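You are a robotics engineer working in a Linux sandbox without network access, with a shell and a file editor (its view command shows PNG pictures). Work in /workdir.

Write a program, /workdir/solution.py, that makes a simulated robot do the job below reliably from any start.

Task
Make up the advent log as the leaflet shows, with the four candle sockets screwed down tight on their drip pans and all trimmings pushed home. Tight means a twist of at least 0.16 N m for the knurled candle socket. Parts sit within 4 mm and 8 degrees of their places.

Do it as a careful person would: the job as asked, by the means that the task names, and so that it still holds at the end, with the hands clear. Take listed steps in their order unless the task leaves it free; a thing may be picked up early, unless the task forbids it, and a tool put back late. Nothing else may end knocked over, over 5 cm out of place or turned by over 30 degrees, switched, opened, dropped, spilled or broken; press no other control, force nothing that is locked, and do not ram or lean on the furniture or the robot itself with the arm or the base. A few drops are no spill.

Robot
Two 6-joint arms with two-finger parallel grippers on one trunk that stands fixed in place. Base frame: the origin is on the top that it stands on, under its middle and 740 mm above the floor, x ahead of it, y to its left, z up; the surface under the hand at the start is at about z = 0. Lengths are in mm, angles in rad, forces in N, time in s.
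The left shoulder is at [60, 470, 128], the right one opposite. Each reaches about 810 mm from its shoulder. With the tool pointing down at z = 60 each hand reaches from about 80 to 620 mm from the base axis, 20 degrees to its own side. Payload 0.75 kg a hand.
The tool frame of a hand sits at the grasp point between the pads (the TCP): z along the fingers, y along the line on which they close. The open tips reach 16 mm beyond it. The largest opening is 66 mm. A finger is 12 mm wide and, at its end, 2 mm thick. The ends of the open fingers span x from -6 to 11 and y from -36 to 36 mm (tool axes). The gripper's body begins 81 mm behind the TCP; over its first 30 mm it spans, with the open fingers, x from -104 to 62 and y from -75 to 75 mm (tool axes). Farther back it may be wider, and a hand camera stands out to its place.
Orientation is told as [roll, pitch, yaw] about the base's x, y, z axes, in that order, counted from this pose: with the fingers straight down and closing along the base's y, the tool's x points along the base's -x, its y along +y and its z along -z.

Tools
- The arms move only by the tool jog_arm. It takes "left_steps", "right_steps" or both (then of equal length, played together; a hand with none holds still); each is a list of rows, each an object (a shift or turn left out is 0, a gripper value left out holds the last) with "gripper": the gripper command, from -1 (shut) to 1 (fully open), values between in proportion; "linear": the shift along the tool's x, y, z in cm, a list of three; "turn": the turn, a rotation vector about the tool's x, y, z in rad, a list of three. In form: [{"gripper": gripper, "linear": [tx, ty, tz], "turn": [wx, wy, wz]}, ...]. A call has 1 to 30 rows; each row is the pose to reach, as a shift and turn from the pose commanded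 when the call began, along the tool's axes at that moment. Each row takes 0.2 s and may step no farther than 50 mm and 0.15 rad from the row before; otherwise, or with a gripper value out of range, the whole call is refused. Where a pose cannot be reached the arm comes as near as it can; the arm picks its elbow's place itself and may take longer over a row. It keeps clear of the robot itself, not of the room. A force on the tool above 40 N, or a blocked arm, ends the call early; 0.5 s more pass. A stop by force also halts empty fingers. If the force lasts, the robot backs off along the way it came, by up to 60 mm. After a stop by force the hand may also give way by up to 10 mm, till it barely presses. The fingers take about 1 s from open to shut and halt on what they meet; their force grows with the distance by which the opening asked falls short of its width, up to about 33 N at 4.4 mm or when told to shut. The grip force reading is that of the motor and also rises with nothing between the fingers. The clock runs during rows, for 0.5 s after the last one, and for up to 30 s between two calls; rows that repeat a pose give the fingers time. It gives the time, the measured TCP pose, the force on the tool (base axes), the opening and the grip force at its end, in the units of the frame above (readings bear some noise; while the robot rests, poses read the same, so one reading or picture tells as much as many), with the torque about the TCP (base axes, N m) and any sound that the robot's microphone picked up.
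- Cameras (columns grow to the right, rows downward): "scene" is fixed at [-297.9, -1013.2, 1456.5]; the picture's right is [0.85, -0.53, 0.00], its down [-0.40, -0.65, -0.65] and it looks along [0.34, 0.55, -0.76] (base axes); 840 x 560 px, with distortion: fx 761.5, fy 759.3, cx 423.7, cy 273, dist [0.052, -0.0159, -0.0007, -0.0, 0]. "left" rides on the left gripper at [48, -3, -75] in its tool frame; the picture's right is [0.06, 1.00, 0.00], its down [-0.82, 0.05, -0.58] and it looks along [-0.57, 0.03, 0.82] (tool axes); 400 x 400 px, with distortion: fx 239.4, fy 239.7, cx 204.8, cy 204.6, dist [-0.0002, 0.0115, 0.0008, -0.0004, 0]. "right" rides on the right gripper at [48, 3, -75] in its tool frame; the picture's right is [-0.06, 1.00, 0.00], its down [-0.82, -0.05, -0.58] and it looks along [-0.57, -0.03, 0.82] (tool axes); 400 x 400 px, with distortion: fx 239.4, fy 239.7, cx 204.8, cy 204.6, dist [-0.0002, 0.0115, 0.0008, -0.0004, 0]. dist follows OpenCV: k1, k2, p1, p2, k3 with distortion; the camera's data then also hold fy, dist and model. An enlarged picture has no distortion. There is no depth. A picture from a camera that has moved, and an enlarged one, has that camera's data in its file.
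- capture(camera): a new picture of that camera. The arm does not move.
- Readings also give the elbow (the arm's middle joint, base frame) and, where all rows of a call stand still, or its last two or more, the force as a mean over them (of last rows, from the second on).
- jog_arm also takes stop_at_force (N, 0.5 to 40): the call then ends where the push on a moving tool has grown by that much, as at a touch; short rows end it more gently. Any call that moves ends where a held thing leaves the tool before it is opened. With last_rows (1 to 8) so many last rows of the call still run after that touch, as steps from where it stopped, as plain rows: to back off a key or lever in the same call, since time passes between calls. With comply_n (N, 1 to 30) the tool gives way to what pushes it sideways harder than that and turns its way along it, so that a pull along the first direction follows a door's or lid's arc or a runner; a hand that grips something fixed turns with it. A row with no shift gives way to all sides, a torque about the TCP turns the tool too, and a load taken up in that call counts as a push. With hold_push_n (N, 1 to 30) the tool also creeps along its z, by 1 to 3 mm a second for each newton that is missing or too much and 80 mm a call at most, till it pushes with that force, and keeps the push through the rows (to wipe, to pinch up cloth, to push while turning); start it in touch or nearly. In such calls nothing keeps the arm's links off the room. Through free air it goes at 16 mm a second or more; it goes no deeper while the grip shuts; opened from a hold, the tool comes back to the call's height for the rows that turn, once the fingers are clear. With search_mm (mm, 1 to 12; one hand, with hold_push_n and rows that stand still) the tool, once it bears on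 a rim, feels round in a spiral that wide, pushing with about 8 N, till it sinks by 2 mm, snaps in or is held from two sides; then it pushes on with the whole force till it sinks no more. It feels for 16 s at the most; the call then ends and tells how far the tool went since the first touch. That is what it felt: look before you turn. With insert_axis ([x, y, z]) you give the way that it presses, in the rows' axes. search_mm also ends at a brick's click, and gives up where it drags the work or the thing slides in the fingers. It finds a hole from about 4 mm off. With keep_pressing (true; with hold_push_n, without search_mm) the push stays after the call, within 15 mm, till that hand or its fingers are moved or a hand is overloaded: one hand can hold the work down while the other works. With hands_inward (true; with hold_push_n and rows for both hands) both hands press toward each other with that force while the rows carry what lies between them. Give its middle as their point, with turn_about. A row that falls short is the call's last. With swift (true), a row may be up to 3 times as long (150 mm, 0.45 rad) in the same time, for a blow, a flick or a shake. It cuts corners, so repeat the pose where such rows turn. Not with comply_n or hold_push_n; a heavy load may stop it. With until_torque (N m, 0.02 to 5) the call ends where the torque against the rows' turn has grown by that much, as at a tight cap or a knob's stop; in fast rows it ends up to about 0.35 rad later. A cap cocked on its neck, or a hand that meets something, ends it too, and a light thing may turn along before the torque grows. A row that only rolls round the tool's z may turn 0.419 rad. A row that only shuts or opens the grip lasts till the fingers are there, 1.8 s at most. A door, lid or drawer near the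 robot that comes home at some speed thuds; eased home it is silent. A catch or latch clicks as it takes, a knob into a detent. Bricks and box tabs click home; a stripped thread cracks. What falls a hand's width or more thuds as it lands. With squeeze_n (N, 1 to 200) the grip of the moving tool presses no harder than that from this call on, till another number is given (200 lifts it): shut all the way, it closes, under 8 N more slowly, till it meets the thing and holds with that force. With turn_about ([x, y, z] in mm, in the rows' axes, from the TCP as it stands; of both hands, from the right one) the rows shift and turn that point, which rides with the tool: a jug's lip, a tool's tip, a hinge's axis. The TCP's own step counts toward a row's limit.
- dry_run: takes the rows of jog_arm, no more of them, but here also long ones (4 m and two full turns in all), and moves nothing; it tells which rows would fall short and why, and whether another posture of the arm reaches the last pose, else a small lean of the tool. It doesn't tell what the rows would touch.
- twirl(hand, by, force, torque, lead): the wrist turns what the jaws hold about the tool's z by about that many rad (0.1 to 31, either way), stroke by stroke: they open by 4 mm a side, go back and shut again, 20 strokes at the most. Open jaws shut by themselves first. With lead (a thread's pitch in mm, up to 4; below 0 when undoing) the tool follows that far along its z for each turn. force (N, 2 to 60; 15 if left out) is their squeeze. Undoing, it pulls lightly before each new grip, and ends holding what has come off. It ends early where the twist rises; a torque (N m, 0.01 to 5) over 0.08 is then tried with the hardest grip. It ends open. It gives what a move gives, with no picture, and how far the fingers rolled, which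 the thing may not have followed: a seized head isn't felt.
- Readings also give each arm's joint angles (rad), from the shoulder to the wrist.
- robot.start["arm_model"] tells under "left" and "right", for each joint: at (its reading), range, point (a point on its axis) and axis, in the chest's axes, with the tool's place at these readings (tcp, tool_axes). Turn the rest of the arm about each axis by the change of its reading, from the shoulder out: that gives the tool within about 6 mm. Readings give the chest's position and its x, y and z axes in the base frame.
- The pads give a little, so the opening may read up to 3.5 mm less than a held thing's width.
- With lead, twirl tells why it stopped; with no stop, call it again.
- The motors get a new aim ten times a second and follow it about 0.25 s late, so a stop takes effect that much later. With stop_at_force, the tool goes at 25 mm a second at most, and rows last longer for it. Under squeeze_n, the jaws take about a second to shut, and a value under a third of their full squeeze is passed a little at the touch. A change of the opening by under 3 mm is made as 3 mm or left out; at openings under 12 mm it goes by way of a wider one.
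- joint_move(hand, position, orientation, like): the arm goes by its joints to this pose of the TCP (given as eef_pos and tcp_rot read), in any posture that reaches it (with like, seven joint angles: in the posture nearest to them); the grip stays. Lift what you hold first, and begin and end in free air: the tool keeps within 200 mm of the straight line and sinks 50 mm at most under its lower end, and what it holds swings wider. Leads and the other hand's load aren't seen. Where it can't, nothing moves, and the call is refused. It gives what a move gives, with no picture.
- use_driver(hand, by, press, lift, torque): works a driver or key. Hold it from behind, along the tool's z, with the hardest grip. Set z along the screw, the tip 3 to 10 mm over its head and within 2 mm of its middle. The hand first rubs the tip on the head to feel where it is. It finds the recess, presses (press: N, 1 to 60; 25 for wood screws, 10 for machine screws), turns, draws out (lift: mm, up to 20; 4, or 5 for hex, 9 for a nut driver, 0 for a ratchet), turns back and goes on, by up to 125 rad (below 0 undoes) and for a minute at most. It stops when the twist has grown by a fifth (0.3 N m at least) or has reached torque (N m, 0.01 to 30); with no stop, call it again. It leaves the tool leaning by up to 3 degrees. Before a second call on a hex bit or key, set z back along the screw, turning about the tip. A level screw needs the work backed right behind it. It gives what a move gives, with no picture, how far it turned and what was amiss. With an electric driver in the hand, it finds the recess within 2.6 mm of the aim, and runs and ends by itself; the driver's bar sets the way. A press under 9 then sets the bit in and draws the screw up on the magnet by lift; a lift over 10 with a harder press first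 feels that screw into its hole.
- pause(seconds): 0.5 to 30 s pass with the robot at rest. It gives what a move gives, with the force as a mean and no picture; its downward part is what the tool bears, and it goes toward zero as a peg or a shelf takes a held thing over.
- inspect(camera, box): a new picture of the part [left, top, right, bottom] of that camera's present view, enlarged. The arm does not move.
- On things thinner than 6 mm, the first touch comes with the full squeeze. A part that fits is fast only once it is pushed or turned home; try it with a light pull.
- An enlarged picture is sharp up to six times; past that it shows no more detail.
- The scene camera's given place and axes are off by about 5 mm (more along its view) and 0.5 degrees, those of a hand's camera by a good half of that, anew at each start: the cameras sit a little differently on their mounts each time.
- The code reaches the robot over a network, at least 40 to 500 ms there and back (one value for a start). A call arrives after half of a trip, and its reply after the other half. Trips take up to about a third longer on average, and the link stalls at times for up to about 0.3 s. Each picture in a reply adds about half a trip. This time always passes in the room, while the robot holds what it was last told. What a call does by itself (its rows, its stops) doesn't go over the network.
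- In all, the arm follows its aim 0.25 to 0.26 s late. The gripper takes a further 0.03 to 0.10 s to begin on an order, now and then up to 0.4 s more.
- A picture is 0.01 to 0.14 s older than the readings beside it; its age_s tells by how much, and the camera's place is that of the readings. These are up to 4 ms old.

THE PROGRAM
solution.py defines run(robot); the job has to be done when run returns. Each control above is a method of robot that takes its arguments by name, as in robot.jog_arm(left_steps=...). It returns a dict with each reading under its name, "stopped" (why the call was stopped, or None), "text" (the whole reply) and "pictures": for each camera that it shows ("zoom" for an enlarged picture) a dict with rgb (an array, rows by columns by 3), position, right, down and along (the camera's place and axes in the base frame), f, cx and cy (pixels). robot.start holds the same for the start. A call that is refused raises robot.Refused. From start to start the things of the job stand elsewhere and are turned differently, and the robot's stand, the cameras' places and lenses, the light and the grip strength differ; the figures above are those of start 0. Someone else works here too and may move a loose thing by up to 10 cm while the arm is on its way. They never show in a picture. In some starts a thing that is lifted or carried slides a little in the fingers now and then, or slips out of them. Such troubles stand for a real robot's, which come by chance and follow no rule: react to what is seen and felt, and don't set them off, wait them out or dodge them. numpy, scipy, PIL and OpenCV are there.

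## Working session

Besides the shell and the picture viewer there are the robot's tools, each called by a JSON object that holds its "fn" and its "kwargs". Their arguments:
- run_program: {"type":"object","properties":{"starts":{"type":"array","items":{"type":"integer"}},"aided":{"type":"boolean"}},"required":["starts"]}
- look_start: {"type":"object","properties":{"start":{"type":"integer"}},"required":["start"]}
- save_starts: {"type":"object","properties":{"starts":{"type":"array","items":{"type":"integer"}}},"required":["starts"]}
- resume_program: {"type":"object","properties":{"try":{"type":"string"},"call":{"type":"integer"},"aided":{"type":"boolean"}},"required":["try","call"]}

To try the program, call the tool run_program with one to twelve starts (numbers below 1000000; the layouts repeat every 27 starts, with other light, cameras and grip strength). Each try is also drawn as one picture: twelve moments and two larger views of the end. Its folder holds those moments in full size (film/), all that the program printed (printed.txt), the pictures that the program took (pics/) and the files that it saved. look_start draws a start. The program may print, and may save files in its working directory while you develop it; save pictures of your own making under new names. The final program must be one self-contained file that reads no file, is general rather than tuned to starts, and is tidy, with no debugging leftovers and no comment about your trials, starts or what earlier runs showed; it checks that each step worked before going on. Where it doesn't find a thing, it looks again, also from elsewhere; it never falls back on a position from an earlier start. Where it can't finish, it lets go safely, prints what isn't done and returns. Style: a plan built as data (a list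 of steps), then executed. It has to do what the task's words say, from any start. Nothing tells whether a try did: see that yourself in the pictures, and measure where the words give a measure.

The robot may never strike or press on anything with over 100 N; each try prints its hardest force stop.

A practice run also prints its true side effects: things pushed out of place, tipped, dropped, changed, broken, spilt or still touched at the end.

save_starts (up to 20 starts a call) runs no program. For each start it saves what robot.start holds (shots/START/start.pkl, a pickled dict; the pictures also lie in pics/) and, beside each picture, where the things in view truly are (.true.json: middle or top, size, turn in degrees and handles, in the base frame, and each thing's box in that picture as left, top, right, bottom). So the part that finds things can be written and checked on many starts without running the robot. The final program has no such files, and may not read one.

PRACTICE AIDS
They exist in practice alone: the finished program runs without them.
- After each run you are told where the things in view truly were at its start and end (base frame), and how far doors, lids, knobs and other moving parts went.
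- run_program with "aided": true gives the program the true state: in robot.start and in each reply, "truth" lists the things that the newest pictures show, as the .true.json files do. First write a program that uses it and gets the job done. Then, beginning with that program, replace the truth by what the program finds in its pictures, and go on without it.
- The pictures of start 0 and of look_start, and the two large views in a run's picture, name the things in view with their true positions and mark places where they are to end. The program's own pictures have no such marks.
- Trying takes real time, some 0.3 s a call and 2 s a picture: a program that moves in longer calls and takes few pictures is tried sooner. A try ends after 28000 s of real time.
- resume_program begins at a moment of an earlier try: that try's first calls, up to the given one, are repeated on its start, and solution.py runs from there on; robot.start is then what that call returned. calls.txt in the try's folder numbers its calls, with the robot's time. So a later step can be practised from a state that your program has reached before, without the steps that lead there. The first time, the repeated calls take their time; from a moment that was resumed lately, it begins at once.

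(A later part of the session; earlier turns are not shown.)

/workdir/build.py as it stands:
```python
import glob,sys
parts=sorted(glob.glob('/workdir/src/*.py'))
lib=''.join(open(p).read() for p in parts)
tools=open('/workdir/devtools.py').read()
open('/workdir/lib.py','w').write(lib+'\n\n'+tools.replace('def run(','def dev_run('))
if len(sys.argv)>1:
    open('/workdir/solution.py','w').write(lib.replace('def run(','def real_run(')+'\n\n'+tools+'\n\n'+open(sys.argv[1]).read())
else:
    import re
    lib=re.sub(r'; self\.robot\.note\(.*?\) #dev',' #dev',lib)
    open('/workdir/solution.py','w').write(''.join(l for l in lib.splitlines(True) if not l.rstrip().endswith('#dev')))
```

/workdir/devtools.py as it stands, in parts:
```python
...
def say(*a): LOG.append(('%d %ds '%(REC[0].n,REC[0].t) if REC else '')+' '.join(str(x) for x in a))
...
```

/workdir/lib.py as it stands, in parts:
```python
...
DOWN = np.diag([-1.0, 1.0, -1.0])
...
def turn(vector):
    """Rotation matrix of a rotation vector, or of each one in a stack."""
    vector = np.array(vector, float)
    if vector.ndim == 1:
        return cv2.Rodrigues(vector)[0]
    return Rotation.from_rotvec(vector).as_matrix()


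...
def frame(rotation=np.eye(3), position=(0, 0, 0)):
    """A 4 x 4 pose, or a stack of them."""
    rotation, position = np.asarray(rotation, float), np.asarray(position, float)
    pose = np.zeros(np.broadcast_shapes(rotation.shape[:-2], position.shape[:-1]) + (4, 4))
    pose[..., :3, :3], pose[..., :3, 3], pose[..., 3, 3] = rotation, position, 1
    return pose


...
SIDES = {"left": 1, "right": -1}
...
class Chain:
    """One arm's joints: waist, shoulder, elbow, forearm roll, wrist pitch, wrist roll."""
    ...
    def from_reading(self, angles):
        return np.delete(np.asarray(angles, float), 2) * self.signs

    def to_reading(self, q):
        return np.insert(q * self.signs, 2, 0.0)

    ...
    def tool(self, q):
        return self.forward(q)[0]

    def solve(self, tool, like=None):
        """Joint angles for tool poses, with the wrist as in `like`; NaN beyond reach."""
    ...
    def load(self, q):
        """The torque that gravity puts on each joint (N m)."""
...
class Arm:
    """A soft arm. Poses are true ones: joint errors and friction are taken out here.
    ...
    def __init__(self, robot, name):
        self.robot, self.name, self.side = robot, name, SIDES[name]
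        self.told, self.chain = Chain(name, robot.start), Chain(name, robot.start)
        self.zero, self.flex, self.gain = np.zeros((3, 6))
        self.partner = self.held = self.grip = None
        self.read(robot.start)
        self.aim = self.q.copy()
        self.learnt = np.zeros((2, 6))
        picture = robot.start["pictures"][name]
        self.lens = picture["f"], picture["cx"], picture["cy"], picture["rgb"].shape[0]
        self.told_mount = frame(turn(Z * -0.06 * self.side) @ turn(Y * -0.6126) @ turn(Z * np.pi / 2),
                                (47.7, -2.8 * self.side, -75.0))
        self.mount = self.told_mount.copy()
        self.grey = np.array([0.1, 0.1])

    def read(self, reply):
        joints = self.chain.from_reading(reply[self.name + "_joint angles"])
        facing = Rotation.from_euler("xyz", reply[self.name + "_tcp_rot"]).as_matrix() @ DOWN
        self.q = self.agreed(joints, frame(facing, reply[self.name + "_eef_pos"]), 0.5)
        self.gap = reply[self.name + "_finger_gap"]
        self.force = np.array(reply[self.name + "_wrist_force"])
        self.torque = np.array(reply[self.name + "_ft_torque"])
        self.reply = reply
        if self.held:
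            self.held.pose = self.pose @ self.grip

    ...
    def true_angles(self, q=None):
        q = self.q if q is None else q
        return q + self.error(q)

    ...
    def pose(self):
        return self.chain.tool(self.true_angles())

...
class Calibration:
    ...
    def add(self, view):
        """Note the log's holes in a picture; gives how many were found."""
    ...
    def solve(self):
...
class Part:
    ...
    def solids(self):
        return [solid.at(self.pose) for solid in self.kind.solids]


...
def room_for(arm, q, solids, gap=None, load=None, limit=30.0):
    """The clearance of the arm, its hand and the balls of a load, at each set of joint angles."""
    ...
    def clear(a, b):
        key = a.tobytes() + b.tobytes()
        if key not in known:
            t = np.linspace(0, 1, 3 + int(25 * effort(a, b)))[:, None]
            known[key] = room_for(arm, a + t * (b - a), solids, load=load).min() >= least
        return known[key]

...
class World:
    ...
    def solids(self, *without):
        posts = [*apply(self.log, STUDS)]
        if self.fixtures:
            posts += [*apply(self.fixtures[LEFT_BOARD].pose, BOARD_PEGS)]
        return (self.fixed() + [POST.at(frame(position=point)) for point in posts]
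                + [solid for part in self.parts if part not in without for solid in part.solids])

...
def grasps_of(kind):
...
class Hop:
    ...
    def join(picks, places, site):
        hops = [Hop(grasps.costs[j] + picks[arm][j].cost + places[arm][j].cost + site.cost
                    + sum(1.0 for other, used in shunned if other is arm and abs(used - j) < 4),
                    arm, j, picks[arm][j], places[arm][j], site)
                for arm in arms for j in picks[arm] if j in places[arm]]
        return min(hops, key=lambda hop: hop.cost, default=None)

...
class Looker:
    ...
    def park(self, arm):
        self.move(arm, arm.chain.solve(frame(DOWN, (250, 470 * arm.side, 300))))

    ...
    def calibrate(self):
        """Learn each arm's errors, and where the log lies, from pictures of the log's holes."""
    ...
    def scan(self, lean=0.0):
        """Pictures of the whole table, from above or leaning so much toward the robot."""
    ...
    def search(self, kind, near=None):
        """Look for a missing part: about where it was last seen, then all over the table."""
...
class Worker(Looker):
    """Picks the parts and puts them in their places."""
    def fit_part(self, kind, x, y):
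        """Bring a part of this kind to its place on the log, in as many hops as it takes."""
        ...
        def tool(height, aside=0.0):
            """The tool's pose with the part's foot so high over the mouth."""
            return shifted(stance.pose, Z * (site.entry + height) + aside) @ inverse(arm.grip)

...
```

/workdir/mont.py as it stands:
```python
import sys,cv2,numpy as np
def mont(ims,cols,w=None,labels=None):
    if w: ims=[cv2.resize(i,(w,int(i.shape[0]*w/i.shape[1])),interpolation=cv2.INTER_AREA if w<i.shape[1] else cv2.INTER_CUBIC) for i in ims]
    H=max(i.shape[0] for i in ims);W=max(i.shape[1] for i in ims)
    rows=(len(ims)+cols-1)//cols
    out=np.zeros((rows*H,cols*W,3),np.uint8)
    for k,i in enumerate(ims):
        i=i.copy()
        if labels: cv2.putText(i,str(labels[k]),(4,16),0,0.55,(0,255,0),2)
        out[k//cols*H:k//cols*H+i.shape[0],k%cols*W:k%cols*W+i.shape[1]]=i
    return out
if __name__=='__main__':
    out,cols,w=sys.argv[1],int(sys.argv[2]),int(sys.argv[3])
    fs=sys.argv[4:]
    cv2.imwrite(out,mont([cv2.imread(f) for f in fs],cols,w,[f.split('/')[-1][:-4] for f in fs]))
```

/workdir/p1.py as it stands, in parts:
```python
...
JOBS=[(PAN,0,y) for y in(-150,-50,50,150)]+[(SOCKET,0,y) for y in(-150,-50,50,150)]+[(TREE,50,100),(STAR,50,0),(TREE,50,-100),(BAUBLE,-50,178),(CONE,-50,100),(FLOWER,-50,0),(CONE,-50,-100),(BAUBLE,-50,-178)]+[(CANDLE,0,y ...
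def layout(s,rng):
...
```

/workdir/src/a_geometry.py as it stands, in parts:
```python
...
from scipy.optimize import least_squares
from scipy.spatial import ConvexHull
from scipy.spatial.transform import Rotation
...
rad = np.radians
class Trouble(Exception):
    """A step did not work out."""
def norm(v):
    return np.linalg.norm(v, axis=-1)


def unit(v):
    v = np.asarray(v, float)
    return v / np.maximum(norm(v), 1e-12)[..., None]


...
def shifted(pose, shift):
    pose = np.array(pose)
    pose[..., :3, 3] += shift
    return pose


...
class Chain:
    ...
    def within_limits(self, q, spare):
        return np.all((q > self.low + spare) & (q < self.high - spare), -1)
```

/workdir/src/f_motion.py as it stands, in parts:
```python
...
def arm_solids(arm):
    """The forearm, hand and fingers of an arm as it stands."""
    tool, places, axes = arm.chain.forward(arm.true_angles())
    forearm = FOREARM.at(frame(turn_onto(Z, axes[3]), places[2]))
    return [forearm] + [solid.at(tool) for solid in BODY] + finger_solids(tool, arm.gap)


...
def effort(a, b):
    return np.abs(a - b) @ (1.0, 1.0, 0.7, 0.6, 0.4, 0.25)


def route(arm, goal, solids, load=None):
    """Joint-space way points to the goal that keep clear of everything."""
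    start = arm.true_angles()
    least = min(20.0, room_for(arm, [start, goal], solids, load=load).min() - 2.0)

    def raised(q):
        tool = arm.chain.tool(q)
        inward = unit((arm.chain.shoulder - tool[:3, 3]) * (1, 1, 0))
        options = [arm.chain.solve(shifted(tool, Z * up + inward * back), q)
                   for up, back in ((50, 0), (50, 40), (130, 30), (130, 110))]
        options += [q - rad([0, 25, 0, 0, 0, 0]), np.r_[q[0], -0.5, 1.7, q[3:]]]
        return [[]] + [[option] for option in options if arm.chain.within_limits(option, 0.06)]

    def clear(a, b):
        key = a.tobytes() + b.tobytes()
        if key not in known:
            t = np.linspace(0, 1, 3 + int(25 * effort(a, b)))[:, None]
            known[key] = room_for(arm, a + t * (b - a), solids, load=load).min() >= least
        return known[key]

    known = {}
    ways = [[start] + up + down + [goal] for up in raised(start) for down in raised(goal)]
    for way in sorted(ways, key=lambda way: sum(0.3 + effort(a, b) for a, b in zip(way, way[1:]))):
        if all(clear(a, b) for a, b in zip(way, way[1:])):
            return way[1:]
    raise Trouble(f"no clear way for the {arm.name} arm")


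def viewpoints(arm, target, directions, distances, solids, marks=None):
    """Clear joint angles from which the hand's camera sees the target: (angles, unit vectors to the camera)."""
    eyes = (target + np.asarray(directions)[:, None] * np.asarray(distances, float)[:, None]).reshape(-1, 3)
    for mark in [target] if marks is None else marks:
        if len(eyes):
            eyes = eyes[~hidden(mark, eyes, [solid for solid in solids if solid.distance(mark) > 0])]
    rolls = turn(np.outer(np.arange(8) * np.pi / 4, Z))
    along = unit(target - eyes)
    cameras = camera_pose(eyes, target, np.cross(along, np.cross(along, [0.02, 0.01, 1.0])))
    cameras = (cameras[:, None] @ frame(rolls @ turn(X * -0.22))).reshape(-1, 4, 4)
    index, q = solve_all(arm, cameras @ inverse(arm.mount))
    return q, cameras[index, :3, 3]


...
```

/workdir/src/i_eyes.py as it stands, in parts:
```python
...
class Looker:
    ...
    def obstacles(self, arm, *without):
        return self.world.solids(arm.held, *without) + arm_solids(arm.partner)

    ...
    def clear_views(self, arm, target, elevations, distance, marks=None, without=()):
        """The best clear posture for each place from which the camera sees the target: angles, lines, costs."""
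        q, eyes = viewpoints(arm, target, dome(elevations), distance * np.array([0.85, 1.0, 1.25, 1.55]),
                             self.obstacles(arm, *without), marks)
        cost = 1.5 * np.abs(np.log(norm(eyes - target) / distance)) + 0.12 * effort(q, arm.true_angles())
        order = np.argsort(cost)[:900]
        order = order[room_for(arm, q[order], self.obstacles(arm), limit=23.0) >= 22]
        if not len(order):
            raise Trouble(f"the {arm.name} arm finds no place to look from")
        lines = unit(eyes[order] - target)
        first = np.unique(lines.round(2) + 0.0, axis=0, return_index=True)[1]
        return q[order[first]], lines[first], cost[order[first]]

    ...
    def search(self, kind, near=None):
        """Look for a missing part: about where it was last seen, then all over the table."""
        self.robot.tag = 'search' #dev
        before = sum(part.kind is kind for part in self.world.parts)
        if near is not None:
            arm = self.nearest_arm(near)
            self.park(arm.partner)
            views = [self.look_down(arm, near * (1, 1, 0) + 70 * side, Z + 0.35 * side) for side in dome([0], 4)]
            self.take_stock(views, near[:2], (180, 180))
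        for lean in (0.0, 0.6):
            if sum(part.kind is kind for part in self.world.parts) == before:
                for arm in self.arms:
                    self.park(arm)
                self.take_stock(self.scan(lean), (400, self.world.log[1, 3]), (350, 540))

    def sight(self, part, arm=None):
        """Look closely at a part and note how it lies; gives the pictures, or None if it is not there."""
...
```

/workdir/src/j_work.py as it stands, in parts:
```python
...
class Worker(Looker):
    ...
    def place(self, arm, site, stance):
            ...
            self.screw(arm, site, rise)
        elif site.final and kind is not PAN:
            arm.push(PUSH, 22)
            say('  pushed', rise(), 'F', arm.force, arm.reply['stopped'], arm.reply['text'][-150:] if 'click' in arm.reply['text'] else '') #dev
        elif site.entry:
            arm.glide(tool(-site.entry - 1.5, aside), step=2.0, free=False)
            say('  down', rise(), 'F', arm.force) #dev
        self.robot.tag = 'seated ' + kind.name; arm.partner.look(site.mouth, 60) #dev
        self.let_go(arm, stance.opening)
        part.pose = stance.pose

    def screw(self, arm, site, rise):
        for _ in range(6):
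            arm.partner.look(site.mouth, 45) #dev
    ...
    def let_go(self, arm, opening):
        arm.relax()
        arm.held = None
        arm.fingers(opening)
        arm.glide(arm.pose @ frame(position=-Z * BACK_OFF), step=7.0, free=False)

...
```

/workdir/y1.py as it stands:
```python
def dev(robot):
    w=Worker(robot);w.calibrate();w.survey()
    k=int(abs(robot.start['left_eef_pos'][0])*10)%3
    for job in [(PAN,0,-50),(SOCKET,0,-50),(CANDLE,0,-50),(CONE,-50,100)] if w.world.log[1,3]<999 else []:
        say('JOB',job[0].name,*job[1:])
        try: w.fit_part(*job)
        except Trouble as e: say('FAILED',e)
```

{"fn": "run_program", "kwargs": {"starts": [0,9], "aided": true}}

```text
start 0: the program ran to its end; ended at 0 s after 0 calls; force stops 0; side effects: none; picture: runs/012_start0/film.png
truly, at the start (base frame, mm): brass drip pan middle [262.0, 289.0, 24.0], turned -90.0 degrees; red advent candle middle [262.0, 413.0, 56.0], turned -90.0 degrees; brass drip pan middle [436.0, 289.0, 24.0], turned 145.0 degrees; red advent candle middle [330.0, 413.0, 56.0], turned -90.0 degrees; brass drip pan middle [190.0, 285.0, 6.0], turned 167.0 degrees; red advent candle middle [398.0, 413.0, 56.0], turned -90.0 degrees; brass drip pan middle [550.0, 419.0, 6.0], turned 27.0 degrees; red advent candle middle [466.0, 413.0, 56.0], turned -90.0 degrees; mini fir tree middle [519.0, -251.0, 14.0], turned -26.0 degrees; mini fir tree middle [700.0, -202.0, 14.0], turned 65.0 degrees; gold star pick middle [581.0, -388.0, 7.0], turned -132.0 degrees; pine cone pick middle [330.0, -275.0, 40.0], turned -90.0 degrees; pine cone pick middle [398.0, -355.0, 40.0], turned -90.0 degrees; pink bauble pick middle [244.0, -8.0, 11.0], turned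 -9.0 degrees; pink bauble pick middle [419.0, -219.0, 11.0], turned -104.0 degrees; poinsettia pick middle [205.0, -366.0, 25.0], turned -99.0 degrees
truly, at the end (base frame, mm): brass drip pan middle [262.0, 289.0, 24.0], turned -90.0 degrees; red advent candle middle [262.0, 413.0, 56.0], turned -90.0 degrees; brass drip pan middle [436.0, 289.0, 24.0], turned 145.0 degrees; red advent candle middle [330.0, 413.0, 56.0], turned -90.0 degrees; brass drip pan middle [190.0, 285.0, 6.0], turned 167.0 degrees; red advent candle middle [398.0, 413.0, 56.0], turned -90.0 degrees; brass drip pan middle [550.0, 419.0, 6.0], turned 27.0 degrees; red advent candle middle [466.0, 413.0, 56.0], turned -90.0 degrees; mini fir tree middle [519.0, -251.0, 14.0], turned -26.0 degrees; mini fir tree middle [700.0, -202.0, 14.0], turned 65.0 degrees; gold star pick middle [581.0, -388.0, 7.0], turned -132.0 degrees; pine cone pick middle [330.0, -275.0, 40.0], turned -90.0 degrees; pine cone pick middle [398.0, -355.0, 40.0], turned -90.0 degrees; pink bauble pick middle [244.0, -8.0, 11.0], turned -9.0 degrees; pink bauble pick middle [419.0, -219.0, 11.0], turned -104.0 degrees; poinsettia pick middle [205.0, -366.0, 25.0], turned -99.0 degrees
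eback (most recent call last):
  File "solution.py", line 1747, in run
    try: dev(robot)
         ~~~^^^^^^^
  File "solution.py", line 1757, in dev
    w=Worker(robot);w.calibrate();w.survey()
                    ~~~~~~~~~~~^^
  File "solution.py", line 1441, in calibrate
    self.park(arm)
    ~~~~~~~~~^^^^^
  File "solution.py", line 1394, in park
    self.move(arm, arm.chain.solve(frame(DOWN, (250, 470 * arm.side, 300))))
    ~~~~~~~~~^^^^^^^^^^^^^^^^^^^^^^^^^^^^^^^^^^^^^^^^^^^^^^^^^^^^^^^^^^^^^^^
  File "solution.py", line 1389, in move
    for point in route(arm, q, self.obstacles(arm), load_of(arm)):
                               ~~~~~~~~~~~~~~^^^^^
  File "solution.py", line 1386, in obstacles
    return self.world.solids(arm.held, *without) + arm_solids(arm.partner)
           ~~~~~~~~~~~~~~~~~^^^^^^^^^^^^^^^^^^^^
  File "solution.py", line 1131, in solids
    return (self.fixed() + [POST.at(frame(position=point)) for point in posts]
            ~~~~~~~~~~^^
  File "solution.py", line 1119, in fixed
    solids = FIXTURES + [LOG.at(self.log), block((205, y - 750, 0), (525, y - 424, 32)),
                         ^^^^^^
AttributeError: 'list' object has no attribute 'at'

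real 0 s, cpu 0

start 9: the program ran to its end; ended at 0 s after 0 calls; force stops 0; side effects: none; picture: runs/012_start9/film.png
truly, at the start (base frame, mm): brass drip pan middle [262.0, 289.0, 24.0], turned -90.0 degrees; red advent candle middle [262.0, 413.0, 56.0], turned -90.0 degrees; brass drip pan middle [364.0, 267.0, 24.0], turned -146.0 degrees; red advent candle middle [330.0, 413.0, 56.0], turned -90.0 degrees; brass drip pan middle [561.0, 347.0, 6.0], turned 14.0 degrees; red advent candle middle [398.0, 413.0, 56.0], turned -90.0 degrees; brass drip pan middle [470.0, 261.0, 24.0], turned 56.0 degrees; red advent candle middle [466.0, 413.0, 56.0], turned -90.0 degrees; mini fir tree middle [479.0, -203.0, 14.0], turned -54.0 degrees; mini fir tree middle [398.0, -275.0, 54.0], turned -90.0 degrees; gold star pick middle [625.0, -338.0, 7.0], turned 41.0 degrees; pine cone pick middle [330.0, -275.0, 40.0], turned -90.0 degrees; pine cone pick middle [604.0, -255.0, 34.0], turned 94.0 degrees; pink bauble pick middle [230.0, -135.0, 11.0], turned -125.0 degrees; pink bauble pick middle [330.0, -355.0, 35.0], turned -90.0 degrees; poinsettia pick middle [212.0, -366.0, 25.0], turned 159.0 degrees
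truly, at the end (base frame, mm): brass drip pan middle [262.0, 289.0, 24.0], turned -90.0 degrees; red advent candle middle [262.0, 413.0, 56.0], turned -90.0 degrees; brass drip pan middle [364.0, 267.0, 24.0], turned -146.0 degrees; red advent candle middle [330.0, 413.0, 56.0], turned -90.0 degrees; brass drip pan middle [561.0, 347.0, 6.0], turned 14.0 degrees; red advent candle middle [398.0, 413.0, 56.0], turned -90.0 degrees; brass drip pan middle [470.0, 261.0, 24.0], turned 56.0 degrees; red advent candle middle [466.0, 413.0, 56.0], turned -90.0 degrees; mini fir tree middle [479.0, -203.0, 14.0], turned -54.0 degrees; mini fir tree middle [398.0, -275.0, 54.0], turned -90.0 degrees; gold star pick middle [625.0, -338.0, 7.0], turned 41.0 degrees; pine cone pick middle [330.0, -275.0, 40.0], turned -90.0 degrees; pine cone pick middle [604.0, -255.0, 34.0], turned 94.0 degrees; pink bauble pick middle [230.0, -135.0, 11.0], turned -125.0 degrees; pink bauble pick middle [330.0, -355.0, 35.0], turned -90.0 degrees; poinsettia pick middle [212.0, -366.0, 25.0], turned 159.0 degrees
eback (most recent call last):
  File "solution.py", line 1747, in run
    try: dev(robot)
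         ~~~^^^^^^^
  File "solution.py", line 1757, in dev
    w=Worker(robot);w.calibrate();w.survey()
                    ~~~~~~~~~~~^^
  File "solution.py", line 1441, in calibrate
    self.park(arm)
    ~~~~~~~~~^^^^^
  File "solution.py", line 1394, in park
    self.move(arm, arm.chain.solve(frame(DOWN, (250, 470 * arm.side, 300))))
    ~~~~~~~~~^^^^^^^^^^^^^^^^^^^^^^^^^^^^^^^^^^^^^^^^^^^^^^^^^^^^^^^^^^^^^^^
  File "solution.py", line 1389, in move
    for point in route(arm, q, self.obstacles(arm), load_of(arm)):
                               ~~~~~~~~~~~~~~^^^^^
  File "solution.py", line 1386, in obstacles
    return self.world.solids(arm.held, *without) + arm_solids(arm.partner)
           ~~~~~~~~~~~~~~~~~^^^^^^^^^^^^^^^^^^^^
  File "solution.py", line 1131, in solids
    return (self.fixed() + [POST.at(frame(position=point)) for point in posts]
            ~~~~~~~~~~^^
  File "solution.py", line 1119, in fixed
    solids = FIXTURES + [LOG.at(self.log), block((205, y - 750, 0), (525, y - 424, 32)),
                         ^^^^^^
AttributeError: 'list' object has no attribute 'at'

real 0 s, cpu 0
```

```bash
cd /workdir; sed -i 's/\bLOG\b/SAID/g' devtools.py; cat > fake.py <<'E'
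"control-flow test: ideal arms, belief is truth"
import sys,time,copy,traceback
import lib
from p1 import *
class Sim:
    class Refused(Exception): pass
    def __init__(s,start):
        s.start=start;s.c={n:Chain(n,start) for n in SIDES};s.q={n:s.c[n].from_reading(start[n+'_joint angles']) for n in SIDES};s.gap={n:66. for n in SIDES};s.width=0;s.t=0;s.n=0
    def note(s,*a): pass
    def reply(s,**k):
        s.n+=1;r={'stopped':None,'text':'','time_s':s.t}
        for n in SIDES:
            T=s.c[n].tool(s.q[n]);r.update({n+'_joint angles':s.c[n].to_reading(s.q[n]),n+'_eef_pos':T[:3,3],n+'_tcp_rot':Rotation.from_matrix(T[:3,:3]@DOWN).as_euler('xyz'),n+'_finger_gap':s.gap[n],n+'_wrist_force':[0,0,0],n+'_ft_torque':[0,0,0]})
        r.update(k);return r
    def joint_move(s,hand,position,like,orientation): q=s.c[hand].from_reading(like);s.t+=1.5+abs(q-s.q[hand]).max();s.q[hand]=q;return s.reply()
    def jog_arm(s,left_steps=None,right_steps=None,**k):
        n,rows=('left',left_steps) if left_steps else ('right',right_steps);assert len(rows)<=30;T=s.c[n].tool(s.q[n]);s.t+=.8+.2*len(rows)
        for r in rows:
            if 'gripper' in r: s.gap[n]=(r['gripper']+1)*33 or s.width
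            if 'linear' in r: s.q[n]=s.c[n].solve(T@frame(turn(r['turn']),np.array(r['linear'])*10),s.q[n]);assert np.isfinite(s.q[n]).all()
        return s.reply()
    def twirl(s,**k): return s.reply(stopped='torque',text='it stopped: the twist rose')
    def pause(s,**k): return s.reply()
    def inspect(s,camera,box):
        a=s.w.arms[camera=='right'];C=a.chain.tool(s.q[camera])@a.told_mount;s.t+=.5;s.n+=1
        return {'pictures':{'zoom':dict(rgb=np.zeros((400,400,3),'u1'),f=240.,cx=200,cy=200,position=C[:3,3],right=C[:3,0],down=C[:3,1],along=C[:3,2])}}
Arm.lead=lambda s,q,h:0*q
lib.fit=lambda p,*a,**k:Part(p.kind,p.pose,10,.5)
lib.recognise=lambda K,pt,*a:Part(K,frame(position=pt),-99,0)
lib.register=lambda *a:3
_plan=lib.plan_hop
def plan(*a,**k):
    h=_plan(*a,**k)
    if h: sim.width=grasps_of(a[2].kind).widths[h.grasp]
    return h
lib.plan_hop=plan
for s in map(int,sys.argv[2:]):
    arms,world=layout(s,np.random.default_rng(s+int(sys.argv[1])));sim=Sim(arms[0].robot.start);w=sim.w=Worker(sim);lib.SAID.clear();t0=time.time();lib.REC[:]=[sim]
    w.calibration.log=w.world.log=world.log
    if len(sys.argv)==3:
        w.calibration.add=lambda v:5;lib.grey_of=lambda v:0;w.calibrate();print('views',len(w.survey_views),len(w.scan()),sim.t)
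    w.world=world
    for a in w.arms: w.park(a)
    for K,x,y in JOBS:
        lib.say('JOB',K.name,x,y)
        try: w.fit_part(K,x,y)
        except Trouble as e: lib.say('FAILED',K.name,e)
    open('v/fake%d.txt'%s,'w').write('\n'.join(lib.SAID))
    bad=[l.split(' ',2)[2].strip() for l in lib.SAID if 'TROUBLE' in l or 'FAILED' in l]
    print(s,'calls',sim.n,'t %.0f cpu %.0f'%(sim.t,time.time()-t0),{b:bad.count(b) for b in bad},flush=True)
E
python3 build.py y1.py; python3 fake.py 0 0 2>&1 | tail -20
```

```text
Traceback (most recent call last):
  File "/workdir/fake.py", line 41, in <module>
    w.calibration.add=lambda v:5;lib.grey_of=lambda v:0;w.calibrate();print('views',len(w.survey_views),len(w.scan()),sim.t)
                                                        ~~~~~~~~~~~^^
  File "/workdir/lib.py", line 1448, in calibrate
    q = arm.chain.solve(shifted(camera, np.outer((0, 25, 50), Y * arm.side)) @ inverse(arm.mount))
                        ~~~~~~~^^^^^^^^^^^^^^^^^^^^^^^^^^^^^^^^^^^^^^^^^^^^^
  File "/workdir/lib.py", line 80, in shifted
    pose[..., :3, 3] += shift
ValueError: non-broadcastable output operand with shape (3,) doesn't match the broadcast shape (3,3)
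```

```bash
cd /workdir; python3 - <<'E'
p='src/a_geometry.py';s=open(p).read()
s=s.replace('''    pose = np.array(pose)
    pose[..., :3, 3] += shift
    return pose
''','''    return frame(pose[..., :3, :3], pose[..., :3, 3] + shift)
''');open(p,'w').write(s)
E
python3 build.py y1.py; python3 fake.py 0 0 2>&1 | tail -20
```

```text
views 18 22 170.23937185979904
0 calls 1030 t 1888 cpu 14 {'TROUBLE no clear way for the left arm': 11, 'FAILED drip pan it would not go in place': 3, 'TROUBLE no way to take the tree': 4, 'FAILED tree it would not go in place': 1, 'TROUBLE no clear way for the right arm': 2, 'TROUBLE no way to take the bauble': 4, 'FAILED bauble it would not go in place': 1}
```

```bash
cd /workdir; grep -v 'over\|probe\|lifted\|grip\|pre \|observe' v/fake0.txt | head -24 | cut -c1-150; grep -B4 'way for the right' v/fake0.txt | cut -c1-150
```

```text
24 49s left cal 9 [0. 0. 0. 0. 0. 0.] [0. 0. 0.]
46 93s right cal 9 [0. 0. 0. 0. 0. 0.] [0. 0. 0.]
95 170s JOB drip pan 0 -150
99 179s  sight drip pan [436.  289.   24.5] t0 q0.00 -> drip pan [436.  289.   24.5] t0 q0.50
99 179s  hop left pitch -7 w 54 cost 0.5 [240. -70.   0.] 0.0 
125 222s  TROUBLE no clear way for the left arm
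125 222s  TROUBLE no clear way for the left arm
125 222s  TROUBLE no clear way for the left arm
125 222s FAILED drip pan it would not go in place
125 222s JOB drip pan 0 -50
125 222s  TROUBLE no clear way for the left arm
125 222s  TROUBLE no clear way for the left arm
125 222s  TROUBLE no clear way for the left arm
125 222s  TROUBLE no clear way for the left arm
125 222s FAILED drip pan it would not go in place
125 222s JOB drip pan 0 50
125 222s  TROUBLE no clear way for the left arm
125 222s  TROUBLE no clear way for the left arm
125 222s  TROUBLE no clear way for the left arm
125 222s  TROUBLE no clear way for the left arm
125 222s FAILED drip pan it would not go in place
125 222s JOB drip pan 0 150
131 234s  sight drip pan [262.  289.   24.5] t0 q0.00 -> drip pan [262.  289.   24.5] t0 q0.50
131 234s  hop left pitch 0 w 54 cost 0.5 [378.  160.   36.2] 0.0 final
751 1370s   observe poinsettia [327.99   9.99  91.98] t0 q0.50 foot change [0. 0. 0.] axis change 0.0
752 1372s   over [0.03 0.06 2.91]
753 1374s   probe [0. 0. 0.] [-0.  0. -6.] F [0 0 0] gap 50.0
754 1379s   pushed [-0.  0. -6.] F [0 0 0] None 
758 1384s  TROUBLE no clear way for the right arm
--
899 1645s  hop left pitch -22 w 21 cost 0.5 [378.  -40.   52.2] 0.0 final
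903 1651s   pre [0. 0. 0.] q 0.50 bias 0.0
907 1657s   grip miss [0. 0. 0.] gap 21.0 of 21.0 F [0 0 0]
908 1659s   lifted [ 0.05  0.13 26.01] gap 21.0 F [0 0 0]
915 1673s  TROUBLE no clear way for the right arm
```

```bash
cd /workdir; cat >> fake.py <<'E'
E
python3 - <<'E'
s=open('/workdir/fake.py').read()
s=s.replace("for s in map(int,sys.argv[2:]):","""_route=lib.route;seen=set()
def route2(arm,goal,solids,load=None):
    try: return _route(arm,goal,solids,load)
    except Trouble:
        a=arm.true_angles();key=a.tobytes()+goal.tobytes()
        if key not in seen:
            seen.add(key);t=np.linspace(0,1,13)[:,None];Q=a+t*(goal-a);r=room_for(arm,Q,solids,load=load);i=r.argmin();k=np.argmin([room_for(arm,Q[i],[x],load=load)[0] for x in solids])
            print(arm.name,traceback.extract_stack()[-3].name,'from',arm.pose[:3,3],'to',arm.chain.tool(goal)[:3,3],r.round(),'solid',k-len(solids),solids[k].low,solids[k].high)
        raise
lib.route=route2
for s in map(int,sys.argv[2:]):""");open('/workdir/fake.py','w').write(s)
E
python3 fake.py 0 0 1 2>&1 | tail -20
```

```text
left park from [238.14 -64.    74.28] to [250. 470. 300.] [ 25. -26. -19.  28.  30.  30.  30.  30.  30.  30.  30.  30.  30.] solid -4 [ 319.31 -107.18  184.87] [400.1  -39.84 263.86]
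right park from [329.67  12.49 134.2 ] to [ 250. -470.  300.] [23. 30. 30. 30. 30. 30. 30. 30. 30. 30. 30. 30. 30.] solid -4 [340.8  109.16 249.49] [431.96 207.26 327.45]
right look_twice from [ 305.87 -112.21  162.55] to [ 444.11 -127.96  149.05] [26. 17.  3.  2. 17.  4.  6. 14. 18.  6.  3. 25. 30.] solid -6 [288.04 -83.39 206.05] [441.51  42.85 245.83]
0 calls 937 t 1723 cpu 14 {'TROUBLE no clear way for the left arm': 11, 'FAILED drip pan it would not go in place': 3, 'TROUBLE no way to take the tree': 4, 'FAILED tree it would not go in place': 1, 'TROUBLE no clear way for the right arm': 2, 'TROUBLE no way to take the bauble': 4, 'FAILED bauble it would not go in place': 1}
right look_twice from [ 250. -470.  300.] to [288.29  80.44 150.42] [30. 30. 30. 30. 30. 30. 30. 30. 30.  3. -3. -7. 22.] solid -1 [320.87   1.18  64.7 ] [371.39  63.01 158.7 ]
right look_twice from [416.4  -33.76 138.64] to [338.21 -36.55 133.94] [26. 28. 18. 12.  1.  3.  2.  8. 15. 12. -0.  7. 27.] solid -4 [358.91 -30.92 181.28] [453.52  66.53 241.67]
right look_twice from [317.27   5.97 121.69] to [233.67  71.03 125.55] [23. 26. 19. 14.  4.  3.  6.  8.  9. 13. 19. 24. 23.] solid -6 [252.11  48.18 169.08] [403.96 171.91 198.89]
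right look_twice from [ 250. -470.  300.] to [233.67  71.03 125.55] [30. 30. 30. 30. 30. 30. 30. 30. 30. 27.  3. -5. 23.] solid -6 [265.27  28.37 165.94] [417.15 152.05 195.77]
right look_twice from [ 250. -470.  300.] to [322.01 -34.79 148.95] [30. 30. 30. 30. 30. 30. 30. 30. 30. 30. 30. 24. 26.] solid -4 [380.88 -55.97 229.79] [470.22  33.66 274.84]
right look_twice from [328.21 -32.01 158.63] to [277.83  89.94 158.74] [24. 24. 16. 10.  4. -0. -8. -4. -2.  8. 11. 16. 23.] solid -6 [294.87   7.14 210.59] [447.69 132.7  245.82]
right look_twice from [ 250. -470.  300.] to [295.87 -22.05 135.01] [30. 30. 30. 30. 30. 30. 30.  3. 19.  9.  2.  9. 26.] solid -4 [249.59 -68.58 196.12] [347.46  29.33 256.47]
1 calls 1197 t 2174 cpu 15 {'TROUBLE no clear way for the right arm': 7}
```

```bash
cd /workdir; python3 - <<'E'
p='src/f_motion.py';s=open(p).read()
a=s.index('def route(');b=s.index('def viewpoints(')
s=s[:a]+'''def clear_swing(arm, a, b, solids, load, least):
    """Whether the joints can go straight from a to b, with the tool on a fairly straight way."""
    t = np.linspace(0, 1, 3 + int(25 * effort(a, b)))[:, None]
    q = a + t * (b - a)
    points = arm.chain.tool(q)[:, :3, 3]
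    stray = norm(points - points[0] - t * (points[-1] - points[0])).max()
    return (stray < 170 and points[:, 2].min() > points[[0, -1], 2].min() - 35
            and all(room_for(arm, some, solids, load=load, limit=21.0).min() >= least
                    for some in (q[1::3], np.delete(q, np.s_[1::3], 0))))


def refuges(arm, q):
    """Postures near q through which an arm may get out of a tight spot."""
    tool = arm.chain.tool(q)
    inward = unit((arm.chain.shoulder - tool[:3, 3]) * (1, 1, 0))
    across = np.cross(Z, inward)
    ways = unit([Z, Z + inward, inward, inward + across, inward - across, across + 0.3 * Z, 0.3 * Z - across,
                 -tool[:3, 2], -(tool @ arm.mount)[:3, 2]])
    moved = arm.chain.solve(shifted(tool, np.r_[50 * ways, 130 * ways]), q)
    return np.r_[moved, [q - rad([0, 25, 0, 0, 0, 0]), [q[0], -0.5, 1.7, *q[3:]], [q[0], -0.5, 1.7, 0, 1.6, q[5]]]]


def route(arm, goal, solids, load=None):
    """Joint-space way points to the goal that keep clear of everything."""
    start = arm.true_angles()
    nodes = np.r_[refuges(arm, start), refuges(arm, goal)]
    nodes = np.r_[[start, goal], nodes[arm.chain.within_limits(nodes, 0.06)]]
    room = room_for(arm, nodes, solids, load=load)
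    for wish in (20.0, 10.0):
        least = min(wish, room[:2].min() - 2.0)
        costs = (0.3 + effort(nodes[:, None], nodes)) * np.outer(room >= least, room >= least)
        checked = set()
        while True:
            lengths, before = dijkstra(costs, indices=1, return_predecessors=True)
            if np.isinf(lengths[0]):
                break
            way = [0]
            while way[-1] != 1:
                way.append(before[way[-1]])
            for a, b in set(zip(way, way[1:])) - checked:
                if not clear_swing(arm, nodes[a], nodes[b], solids, load, least):
                    costs[a, b] = costs[b, a] = 0
                    break
                checked.add((a, b))
            else:
                return nodes[way[1:]]
    raise Trouble(f"no clear way for the {arm.name} arm")


'''+s[b:]
open(p,'w').write(s)
p='src/a_geometry.py';s=open(p).read()
s=s.replace("from scipy.spatial import ConvexHull","from scipy.sparse.csgraph import dijkstra\nfrom scipy.spatial import ConvexHull");open(p,'w').write(s)
p='src/i_eyes.py';s=open(p).read()
s=s.replace('''        order = order[room_for(arm, q[order], self.obstacles(arm), limit=23.0) >= 22]
''','''        order = order[room_for(arm, q[order], self.obstacles(arm), limit=23.0) >= 22]
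        cost[order] += 0.02 * (60 - room_for(arm, q[order], arm_solids(arm.partner), limit=60.0))
        order = order[np.argsort(cost[order])]
''')
open(p,'w').write(s)
p='src/j_work.py';s=open(p).read()
s=s.replace('''        self.let_go(arm, stance.opening)
        part.pose = stance.pose
''','''        self.let_go(arm, stance.opening)
        part.pose = stance.pose
        if not site.final:
            self.park(arm.partner)
''').replace('''        self.park(arm.partner)
        if self.sight(part, arm) is None:''','''        self.park(arm)
        self.park(arm.partner)
        if self.sight(part) is None:''')
open(p,'w').write(s)
E
python3 build.py y1.py; python3 fake.py 0 0 1 2 3 2>&1 | tail -20
```

```text
0 calls 997 t 1891 cpu 21 {'TROUBLE no way to take the tree': 4, 'FAILED tree it would not go in place': 1, 'TROUBLE no way to take the bauble': 4, 'FAILED bauble it would not go in place': 1}
1 calls 1036 t 1982 cpu 18 {}
2 calls 997 t 1885 cpu 18 {'TROUBLE the left arm finds no place to look from': 1}
/workdir/lib.py:1422: UserWarning: Gimbal lock detected. Setting third angle to zero since it is not possible to uniquely determine all angles.
  self.move(arm, q[np.argmax(room_for(arm, q, self.obstacles(arm), load=load_of(arm), limit=24.0))])
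/workdir/lib.py:332: UserWarning: Gimbal lock detected. Setting third angle to zero since it is not possible to uniquely determine all angles.
  reply = getattr(self.robot, control)(**arguments)
3 calls 1064 t 2047 cpu 20 {}
```

{"fn": "run_program", "kwargs": {"starts": [0,9], "aided": true}}

```text
start 0: the program ran to its end; ended at 841 s after 494 calls; force stops 1, the hardest at 40 N; side effects: none; picture: runs/013_start0/film.png
truly, at the start (base frame, mm): brass drip pan middle [262.0, 289.0, 24.0], turned -90.0 degrees; red advent candle middle [262.0, 413.0, 56.0], turned -90.0 degrees; brass drip pan middle [436.0, 289.0, 24.0], turned 145.0 degrees; red advent candle middle [330.0, 413.0, 56.0], turned -90.0 degrees; brass drip pan middle [190.0, 285.0, 6.0], turned 167.0 degrees; red advent candle middle [398.0, 413.0, 56.0], turned -90.0 degrees; brass drip pan middle [550.0, 419.0, 6.0], turned 27.0 degrees; red advent candle middle [466.0, 413.0, 56.0], turned -90.0 degrees; mini fir tree middle [519.0, -251.0, 14.0], turned -26.0 degrees; mini fir tree middle [700.0, -202.0, 14.0], turned 65.0 degrees; gold star pick middle [581.0, -388.0, 7.0], turned -132.0 degrees; pine cone pick middle [330.0, -275.0, 40.0], turned -90.0 degrees; pine cone pick middle [398.0, -355.0, 40.0], turned -90.0 degrees; pink bauble pick middle [244.0, -8.0, 11.0], turned -9.0 degrees; pink bauble pick middle [419.0, -219.0, 11.0], turned -104.0 degrees; poinsettia pick middle [205.0, -366.0, 25.0], turned -99.0 degrees
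truly, at the end (base frame, mm): 
real 842 s, cpu 57

start 9: the program ran to its end; ended at 981 s after 640 calls; force stops 1, the hardest at 48 N; side effects: none; picture: runs/013_start9/film.png
truly, at the start (base frame, mm): brass drip pan middle [262.0, 289.0, 24.0], turned -90.0 degrees; red advent candle middle [262.0, 413.0, 56.0], turned -90.0 degrees; brass drip pan middle [364.0, 267.0, 24.0], turned -146.0 degrees; red advent candle middle [330.0, 413.0, 56.0], turned -90.0 degrees; brass drip pan middle [561.0, 347.0, 6.0], turned 14.0 degrees; red advent candle middle [398.0, 413.0, 56.0], turned -90.0 degrees; brass drip pan middle [470.0, 261.0, 24.0], turned 56.0 degrees; red advent candle middle [466.0, 413.0, 56.0], turned -90.0 degrees; mini fir tree middle [479.0, -203.0, 14.0], turned -54.0 degrees; mini fir tree middle [398.0, -275.0, 54.0], turned -90.0 degrees; gold star pick middle [625.0, -338.0, 7.0], turned 41.0 degrees; pine cone pick middle [330.0, -275.0, 40.0], turned -90.0 degrees; pine cone pick middle [604.0, -255.0, 34.0], turned 94.0 degrees; pink bauble pick middle [230.0, -135.0, 11.0], turned -125.0 degrees; pink bauble pick middle [330.0, -355.0, 35.0], turned -90.0 degrees; poinsettia pick middle [212.0, -366.0, 25.0], turned 159.0 degrees
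truly, at the end (base frame, mm): brass drip pan middle [262.0, 289.0, 24.0], turned -90.0 degrees; red advent candle middle [262.0, 413.0, 56.0], turned -90.0 degrees; brass drip pan middle [368.0, 0.0, 42.0], turned -110.0 degrees; red advent candle middle [379.0, -101.0, 47.0], turned 162.0 degrees; brass drip pan middle [561.0, 347.0, 6.0], turned 14.0 degrees; red advent candle middle [49.0, -58.0, 10.0], turned 172.0 degrees; brass drip pan middle [470.0, 261.0, 24.0], turned 56.0 degrees; red advent candle middle [466.0, 413.0, 56.0], turned -90.0 degrees; mini fir tree middle [479.0, -203.0, 14.0], turned -54.0 degrees; mini fir tree middle [399.0, -275.0, 54.0], turned -90.0 degrees; gold star pick middle [625.0, -338.0, 7.0], turned 41.0 degrees; pine cone pick middle [338.0, 93.0, 58.0], turned -164.0 degrees; pine cone pick middle [604.0, -255.0, 34.0], turned 94.0 degrees; pink bauble pick middle [268.0, -192.0, 11.0], turned 162.0 degrees; pink bauble pick middle [331.0, -355.0, 35.0], turned -90.0 degrees; poinsettia pick middle [212.0, -366.0, 25.0], turned 159.0 degrees
real 1050 s, cpu 58
```

```bash
cd /workdir; grep -v 'found\| reg ' runs/013_start0/log.txt | cut -c1-330 | head -90
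```

```text
23 40s left cal 9 [-0.  -0.3 -0.2  1.3  0.2  2.3] [ 0.7  0.1 -3. ]
44 76s right cal 9 [ 1.1 -0.1 -0.3 -3.4 -0.2 -3.3] [-1.  -3.4  0.4]
93 138s log [378.4   9.3  36.2] 0.07283031288424148 [(array([365.7, 341.2,  -0. ]), np.float64(0.21)), (array([ 366.7, -312.8,   -0. ]), np.float64(0.18)), (array([521.1,   9.4,   0. ]), np.float64(0.25))]
93 138s JOB drip pan 0 -50
97 174s  sight drip pan [437.4 288.2  24.2] t0 q0.52 -> drip pan [437.  288.   23.2] t0 q0.44
97 174s  hop left pitch -15 w 54 cost 0.6 [378.5 -40.7  36.3] 0.0 final
101 180s   pre [-0.2 -0.1  0.4] q 0.64 bias -1.0
105 187s   grip miss [ 0.   1.6 -0.8] gap 52.8 of 54.0 F [-1.7 -0.2  0.1]
106 190s   lifted [-1.  -0.8 25.4] gap 52.8 F [ 0.2 -0.6 -7. ]
115 204s   observe drip pan [378.2 -42.1  64.7] t8 q0.42 foot change [ 0.8 -0.7 -1. ] axis change 8.0
116 207s   over [-0.2  0.2 -1.2]
117 209s   probe [0. 0. 0.] [-0.9 -1.2 -3.9] F [ 1.1 -3.3  6.8] gap 52.1
118 211s   down [-0.6 -2.8 -5.3] F [-0.4 -0.7  9.8]
128 229s  sight drip pan [378.5 -40.7  42.3] t0 q0.44 -> drip pan [367.8 -40.5  50.4] t22 q0.46
128 229s  home? [-8.4  0.4  8.6] tilt 22.2
132 234s  sight drip pan [367.8 -40.5  48.4] t22 q0.46 -> drip pan [367.7 -40.4  50.6] t22 q0.43
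132 234s  hop right pitch 0 w 54 cost 0.6 [378.5 -40.7  36.3] 0.0 final
137 242s   pre [ 0.2 -0.3 -0. ] q 0.56 bias 2.0
141 249s   grip miss [ 0.8 -0.5 -0.9] gap 52.1 of 54.0 F [-1.1 -2.6 -0.5]
142 252s   lifted [-1.   1.  24.3] gap 52.1 F [-1.1 -0.8 -5.9]
151 266s   observe drip pan [378.7 -40.2  64. ] t11 q0.41 foot change [ 0.5 -0.7 -5. ] axis change 10.6
156 273s   observe drip pan [380.9 -41.7  62.8] t2 q0.32 foot change [ 1.4  0.7 -1.2] axis change 2.0
157 276s   over [0.4 0.  1.1]
158 278s   probe [0. 0. 0.] [-0.1  0.7 -3. ] F [ 0.2 -1.2  6.1] gap 52.1
159 281s   down [-0.9  2.8 -7. ] F [ 4.3  5.5 11.3]
169 298s  sight drip pan [378.5 -40.7  42.3] t0 q0.43 -> drip pan [367.1 -38.5  50.1] t22 q0.45
169 298s  home? [-9.2  2.1  8.3] tilt 21.5
173 303s  sight drip pan [367.1 -38.5  48.1] t22 q0.45 -> drip pan [366.8 -38.3  50.3] t22 q0.43
173 303s  hop right pitch 0 w 54 cost 0.6 [378.5 -40.7  36.3] 0.0 final
178 310s   pre [ 0.1 -0.1  0. ] q 0.56 bias 2.0
182 317s   grip miss [-0.8 -1.1 -0.4] gap 51.8 of 54.0 F [ 3.7  4.4 -0.7]
183 320s   lifted [-0.5 -0.1 24.4] gap 51.8 F [ 1.1  0.8 -5.2]
192 335s   observe drip pan [380.7 -39.9  64.7] t10 q0.37 foot change [ 0.9 -0.5 -5.1] axis change 10.4
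198 343s   observe drip pan [380.6 -41.3  61.6] t1 q0.32 foot change [ 1.5 -0.3 -1.1] axis change 1.5
199 346s   over [-0.5  0.9  3. ]
200 349s   over [0.2 0.1 1.5]
201 351s   probe [0. 0. 0.] [ 1.8 -0.3 -3.2] F [3.1 2.7 8.8] gap 51.8
202 354s   down [ 1.   1.  -7.7] F [ 0.4 -0.6  8.2]
212 371s  sight drip pan [378.5 -40.7  42.3] t0 q0.43 -> drip pan [372.9 -36.1  49. ] t19 q0.38
212 371s  home? [-3.7  4.7  7.1] tilt 18.6
216 376s  sight drip pan [372.9 -36.1  46.5] t19 q0.38 -> drip pan [373.4 -36.5  49.6] t16 q0.37
216 376s  hop right pitch 0 w 54 cost 0.5 [378.5 -40.7  36.3] 0.0 final
220 382s   pre [-2.2  0.7  1.9] q 0.51 bias 3.5
224 389s   grip miss [-0.3  0.1 -0.1] gap 51.8 of 54.0 F [4.2 6.4 0.8]
225 392s   lifted [-0.6  0.5 24.7] gap 51.8 F [ 0.  -0.4 -6.2]
234 406s   observe drip pan [380.3 -40.3  63.8] t16 q0.42 foot change [ 1.8 -0.5 -4.7] axis change 15.3
240 415s   observe drip pan [381.8 -41.3  60.4] t5 q0.33 foot change [ 3.  -0.2 -2.4] axis change 5.0
241 418s   over [-0.3 -0.6  1.6]
242 420s   probe [0. 0. 0.] [-0.4 -1.1 -3.8] F [5.4 3.4 8.9] gap 51.8
243 422s   down [-0.4 -0.7 -5.7] F [ 0.3 -2.6 10.9]
253 440s  sight drip pan [378.5 -40.7  42.3] t0 q0.37 -> drip pan [367.9 -35.1  49.6] t20 q0.42
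253 440s  home? [-8.5  5.4  7.7] tilt 20.4
253 440s FAILED it would not go in place
253 440s JOB socket 0 -50
258 449s  sight socket [223.3 214.3  14.2] t92 q0.37 -> socket [224.4 214.7  13.5] t90 q0.49
258 449s  hop left pitch 30 w 27 cost 0.9 [324.5 -65.8  36. ] 0.0 
263 456s   pre [ 0.6  0.6 -1.4] q 0.55 bias -0.5
267 464s   grip miss [-0.4 -0.9  0.2] gap 26.9 of 27.4 F [-0.7  0.6  0.5]
268 466s   lifted [-0.5 -1.2 25.3] gap 26.9 F [ 0.4  1.2 -6.3]
276 478s  sight socket [224.8 214.4  75.6] t90 q0.49 -> socket [216.2 223.7  66.2] t17 q0.02
288 495s  sight socket [223.3 211.7  15.1] t98 q0.30 -> socket [223.3 212.2  13.5] t91 q0.52
288 495s  hop left pitch 30 w 27 cost 0.9 [324.5 -65.8  36. ] 0.0 
293 502s   pre [ 1.   0.6 -0.9] q 0.56 bias -0.0
297 510s   grip miss [ 0.5 -1.  -0.3] gap 26.2 of 27.4 F [-1.2  4.3  0.2]
298 512s   lifted [-0.5 -0.5 24.9] gap 26.2 F [ 0.6 -1.4 -6.6]
306 524s  sight socket [224.4 211.7  76.7] t90 q0.52 -> socket [218.1 218.6  77.3] t83 q0.03
314 535s FAILED it would not go in place
314 535s JOB candle 0 -50
319 542s  sight candle [399.3 412.6  72.8] t0 q0.35 -> candle [399.  412.9  65.7] t0 q0.40
319 542s  hop left pitch 22 w 21 cost 0.5 [378.4 -40.7  52.3] 0.0 final
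323 549s   pre [ 0.2 -0.7 -0.3] q 0.66 bias 0.0
327 557s   grip miss [ 0.2 -0.7 -0.2] gap 19.6 of 21.0 F [ 2.6 -0.4  0.8]
328 560s   lifted [ 0.3  0.1 25.7] gap 19.6 F [-1.   0.2 -6.8]
337 575s   observe candle [378.7 -41.5 139.4] t1 q0.47 foot change [ 0.4 -1.2  1.3] axis change 1.0
338 578s   over [0.2 0.8 1.8]
339 580s   over [-1.1  1.1  1.6]
340 583s   over [0.6 0.4 1.4]
341 586s   over [0.3 0.4 2.6]
342 588s   probe [0. 0. 0.] [-0.6  0.5 -7. ] F [0.7 0.6 2.9] gap 19.6
343 593s   pushed [  3.2 -22.4 -29.3] F [  5.3 -10.3  24.8] None 
353 611s  sight candle [378.4 -40.7 107.3] t0 q0.40 -> candle [378.4 -40.7 107.3] t0 q-0.24
357 616s  sight candle [378.4 -40.7 107.3] t0 q0.40 -> candle [378.4 -40.7 107.3] t0 q-0.24
357 616s  TROUBLE the right arm finds no place to look from
364 628s  sight candle [330.7 412.4  65.1] t0 q0.43 -> candle [331.  411.8  66.2] t0 q0.20
423 714s  sight candle [ 373.2 -122.7   47.4] t91 q0.51 -> candle [ 373.9 -122.7   47.4] t90 q0.56
423 714s  hop right pitch 38 w 21 cost 1.3 [378.4 -40.7  52.3] 0.0 final
427 722s   pre [ 0.1  1.  -0.1] q 0.52 bias 0.5
431 729s   grip miss [ 0.2 -0.6  0.5] gap 19.6 of 21.0 F [-0.7  0.9  0.3]
432 732s   lifted [ 0.9 -0.2 25.3] gap 17.8 F [ 0.  -1.  -5.6]
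438 741s FAILED it would not go in place
```

```bash
cd /workdir; cat > sh.py <<'E'
"sh.py run regex cols width first last [raw]: fitted overlays (and raw pictures) between two call numbers"
import pickle,sys,re,cv2,numpy as np
from mont import mont
d='runs/'+sys.argv[1];lo,hi=int(sys.argv[5]),int(sys.argv[6])
L=[(n,t,cv2.imdecode(j,1)) for n,t,j in pickle.load(open(d+'/notes.pkl','rb'))]
start,log=pickle.load(open(d+'/rec.pkl','rb'))
L+=[(n,t,list(r['pictures'].values())[0]['rgb'][...,::-1]) for name,k,r,t,n in log if name in('inspect','capture') and (len(sys.argv)>7 or re.match('blocked|seated|place|scene',t or ''))]
L=sorted([e for e in L if lo<=e[0]<=hi and re.search(sys.argv[2],e[1] or '')],key=lambda e:e[0])
print(len(L));cv2.imwrite('v/a.png',mont([e[2] for e in L],int(sys.argv[3]),int(sys.argv[4]),['%d %s'%e[:2] for e in L]))
E
python3 sh.py 013_start0 . 6 280 0 260
```

```text
40
```

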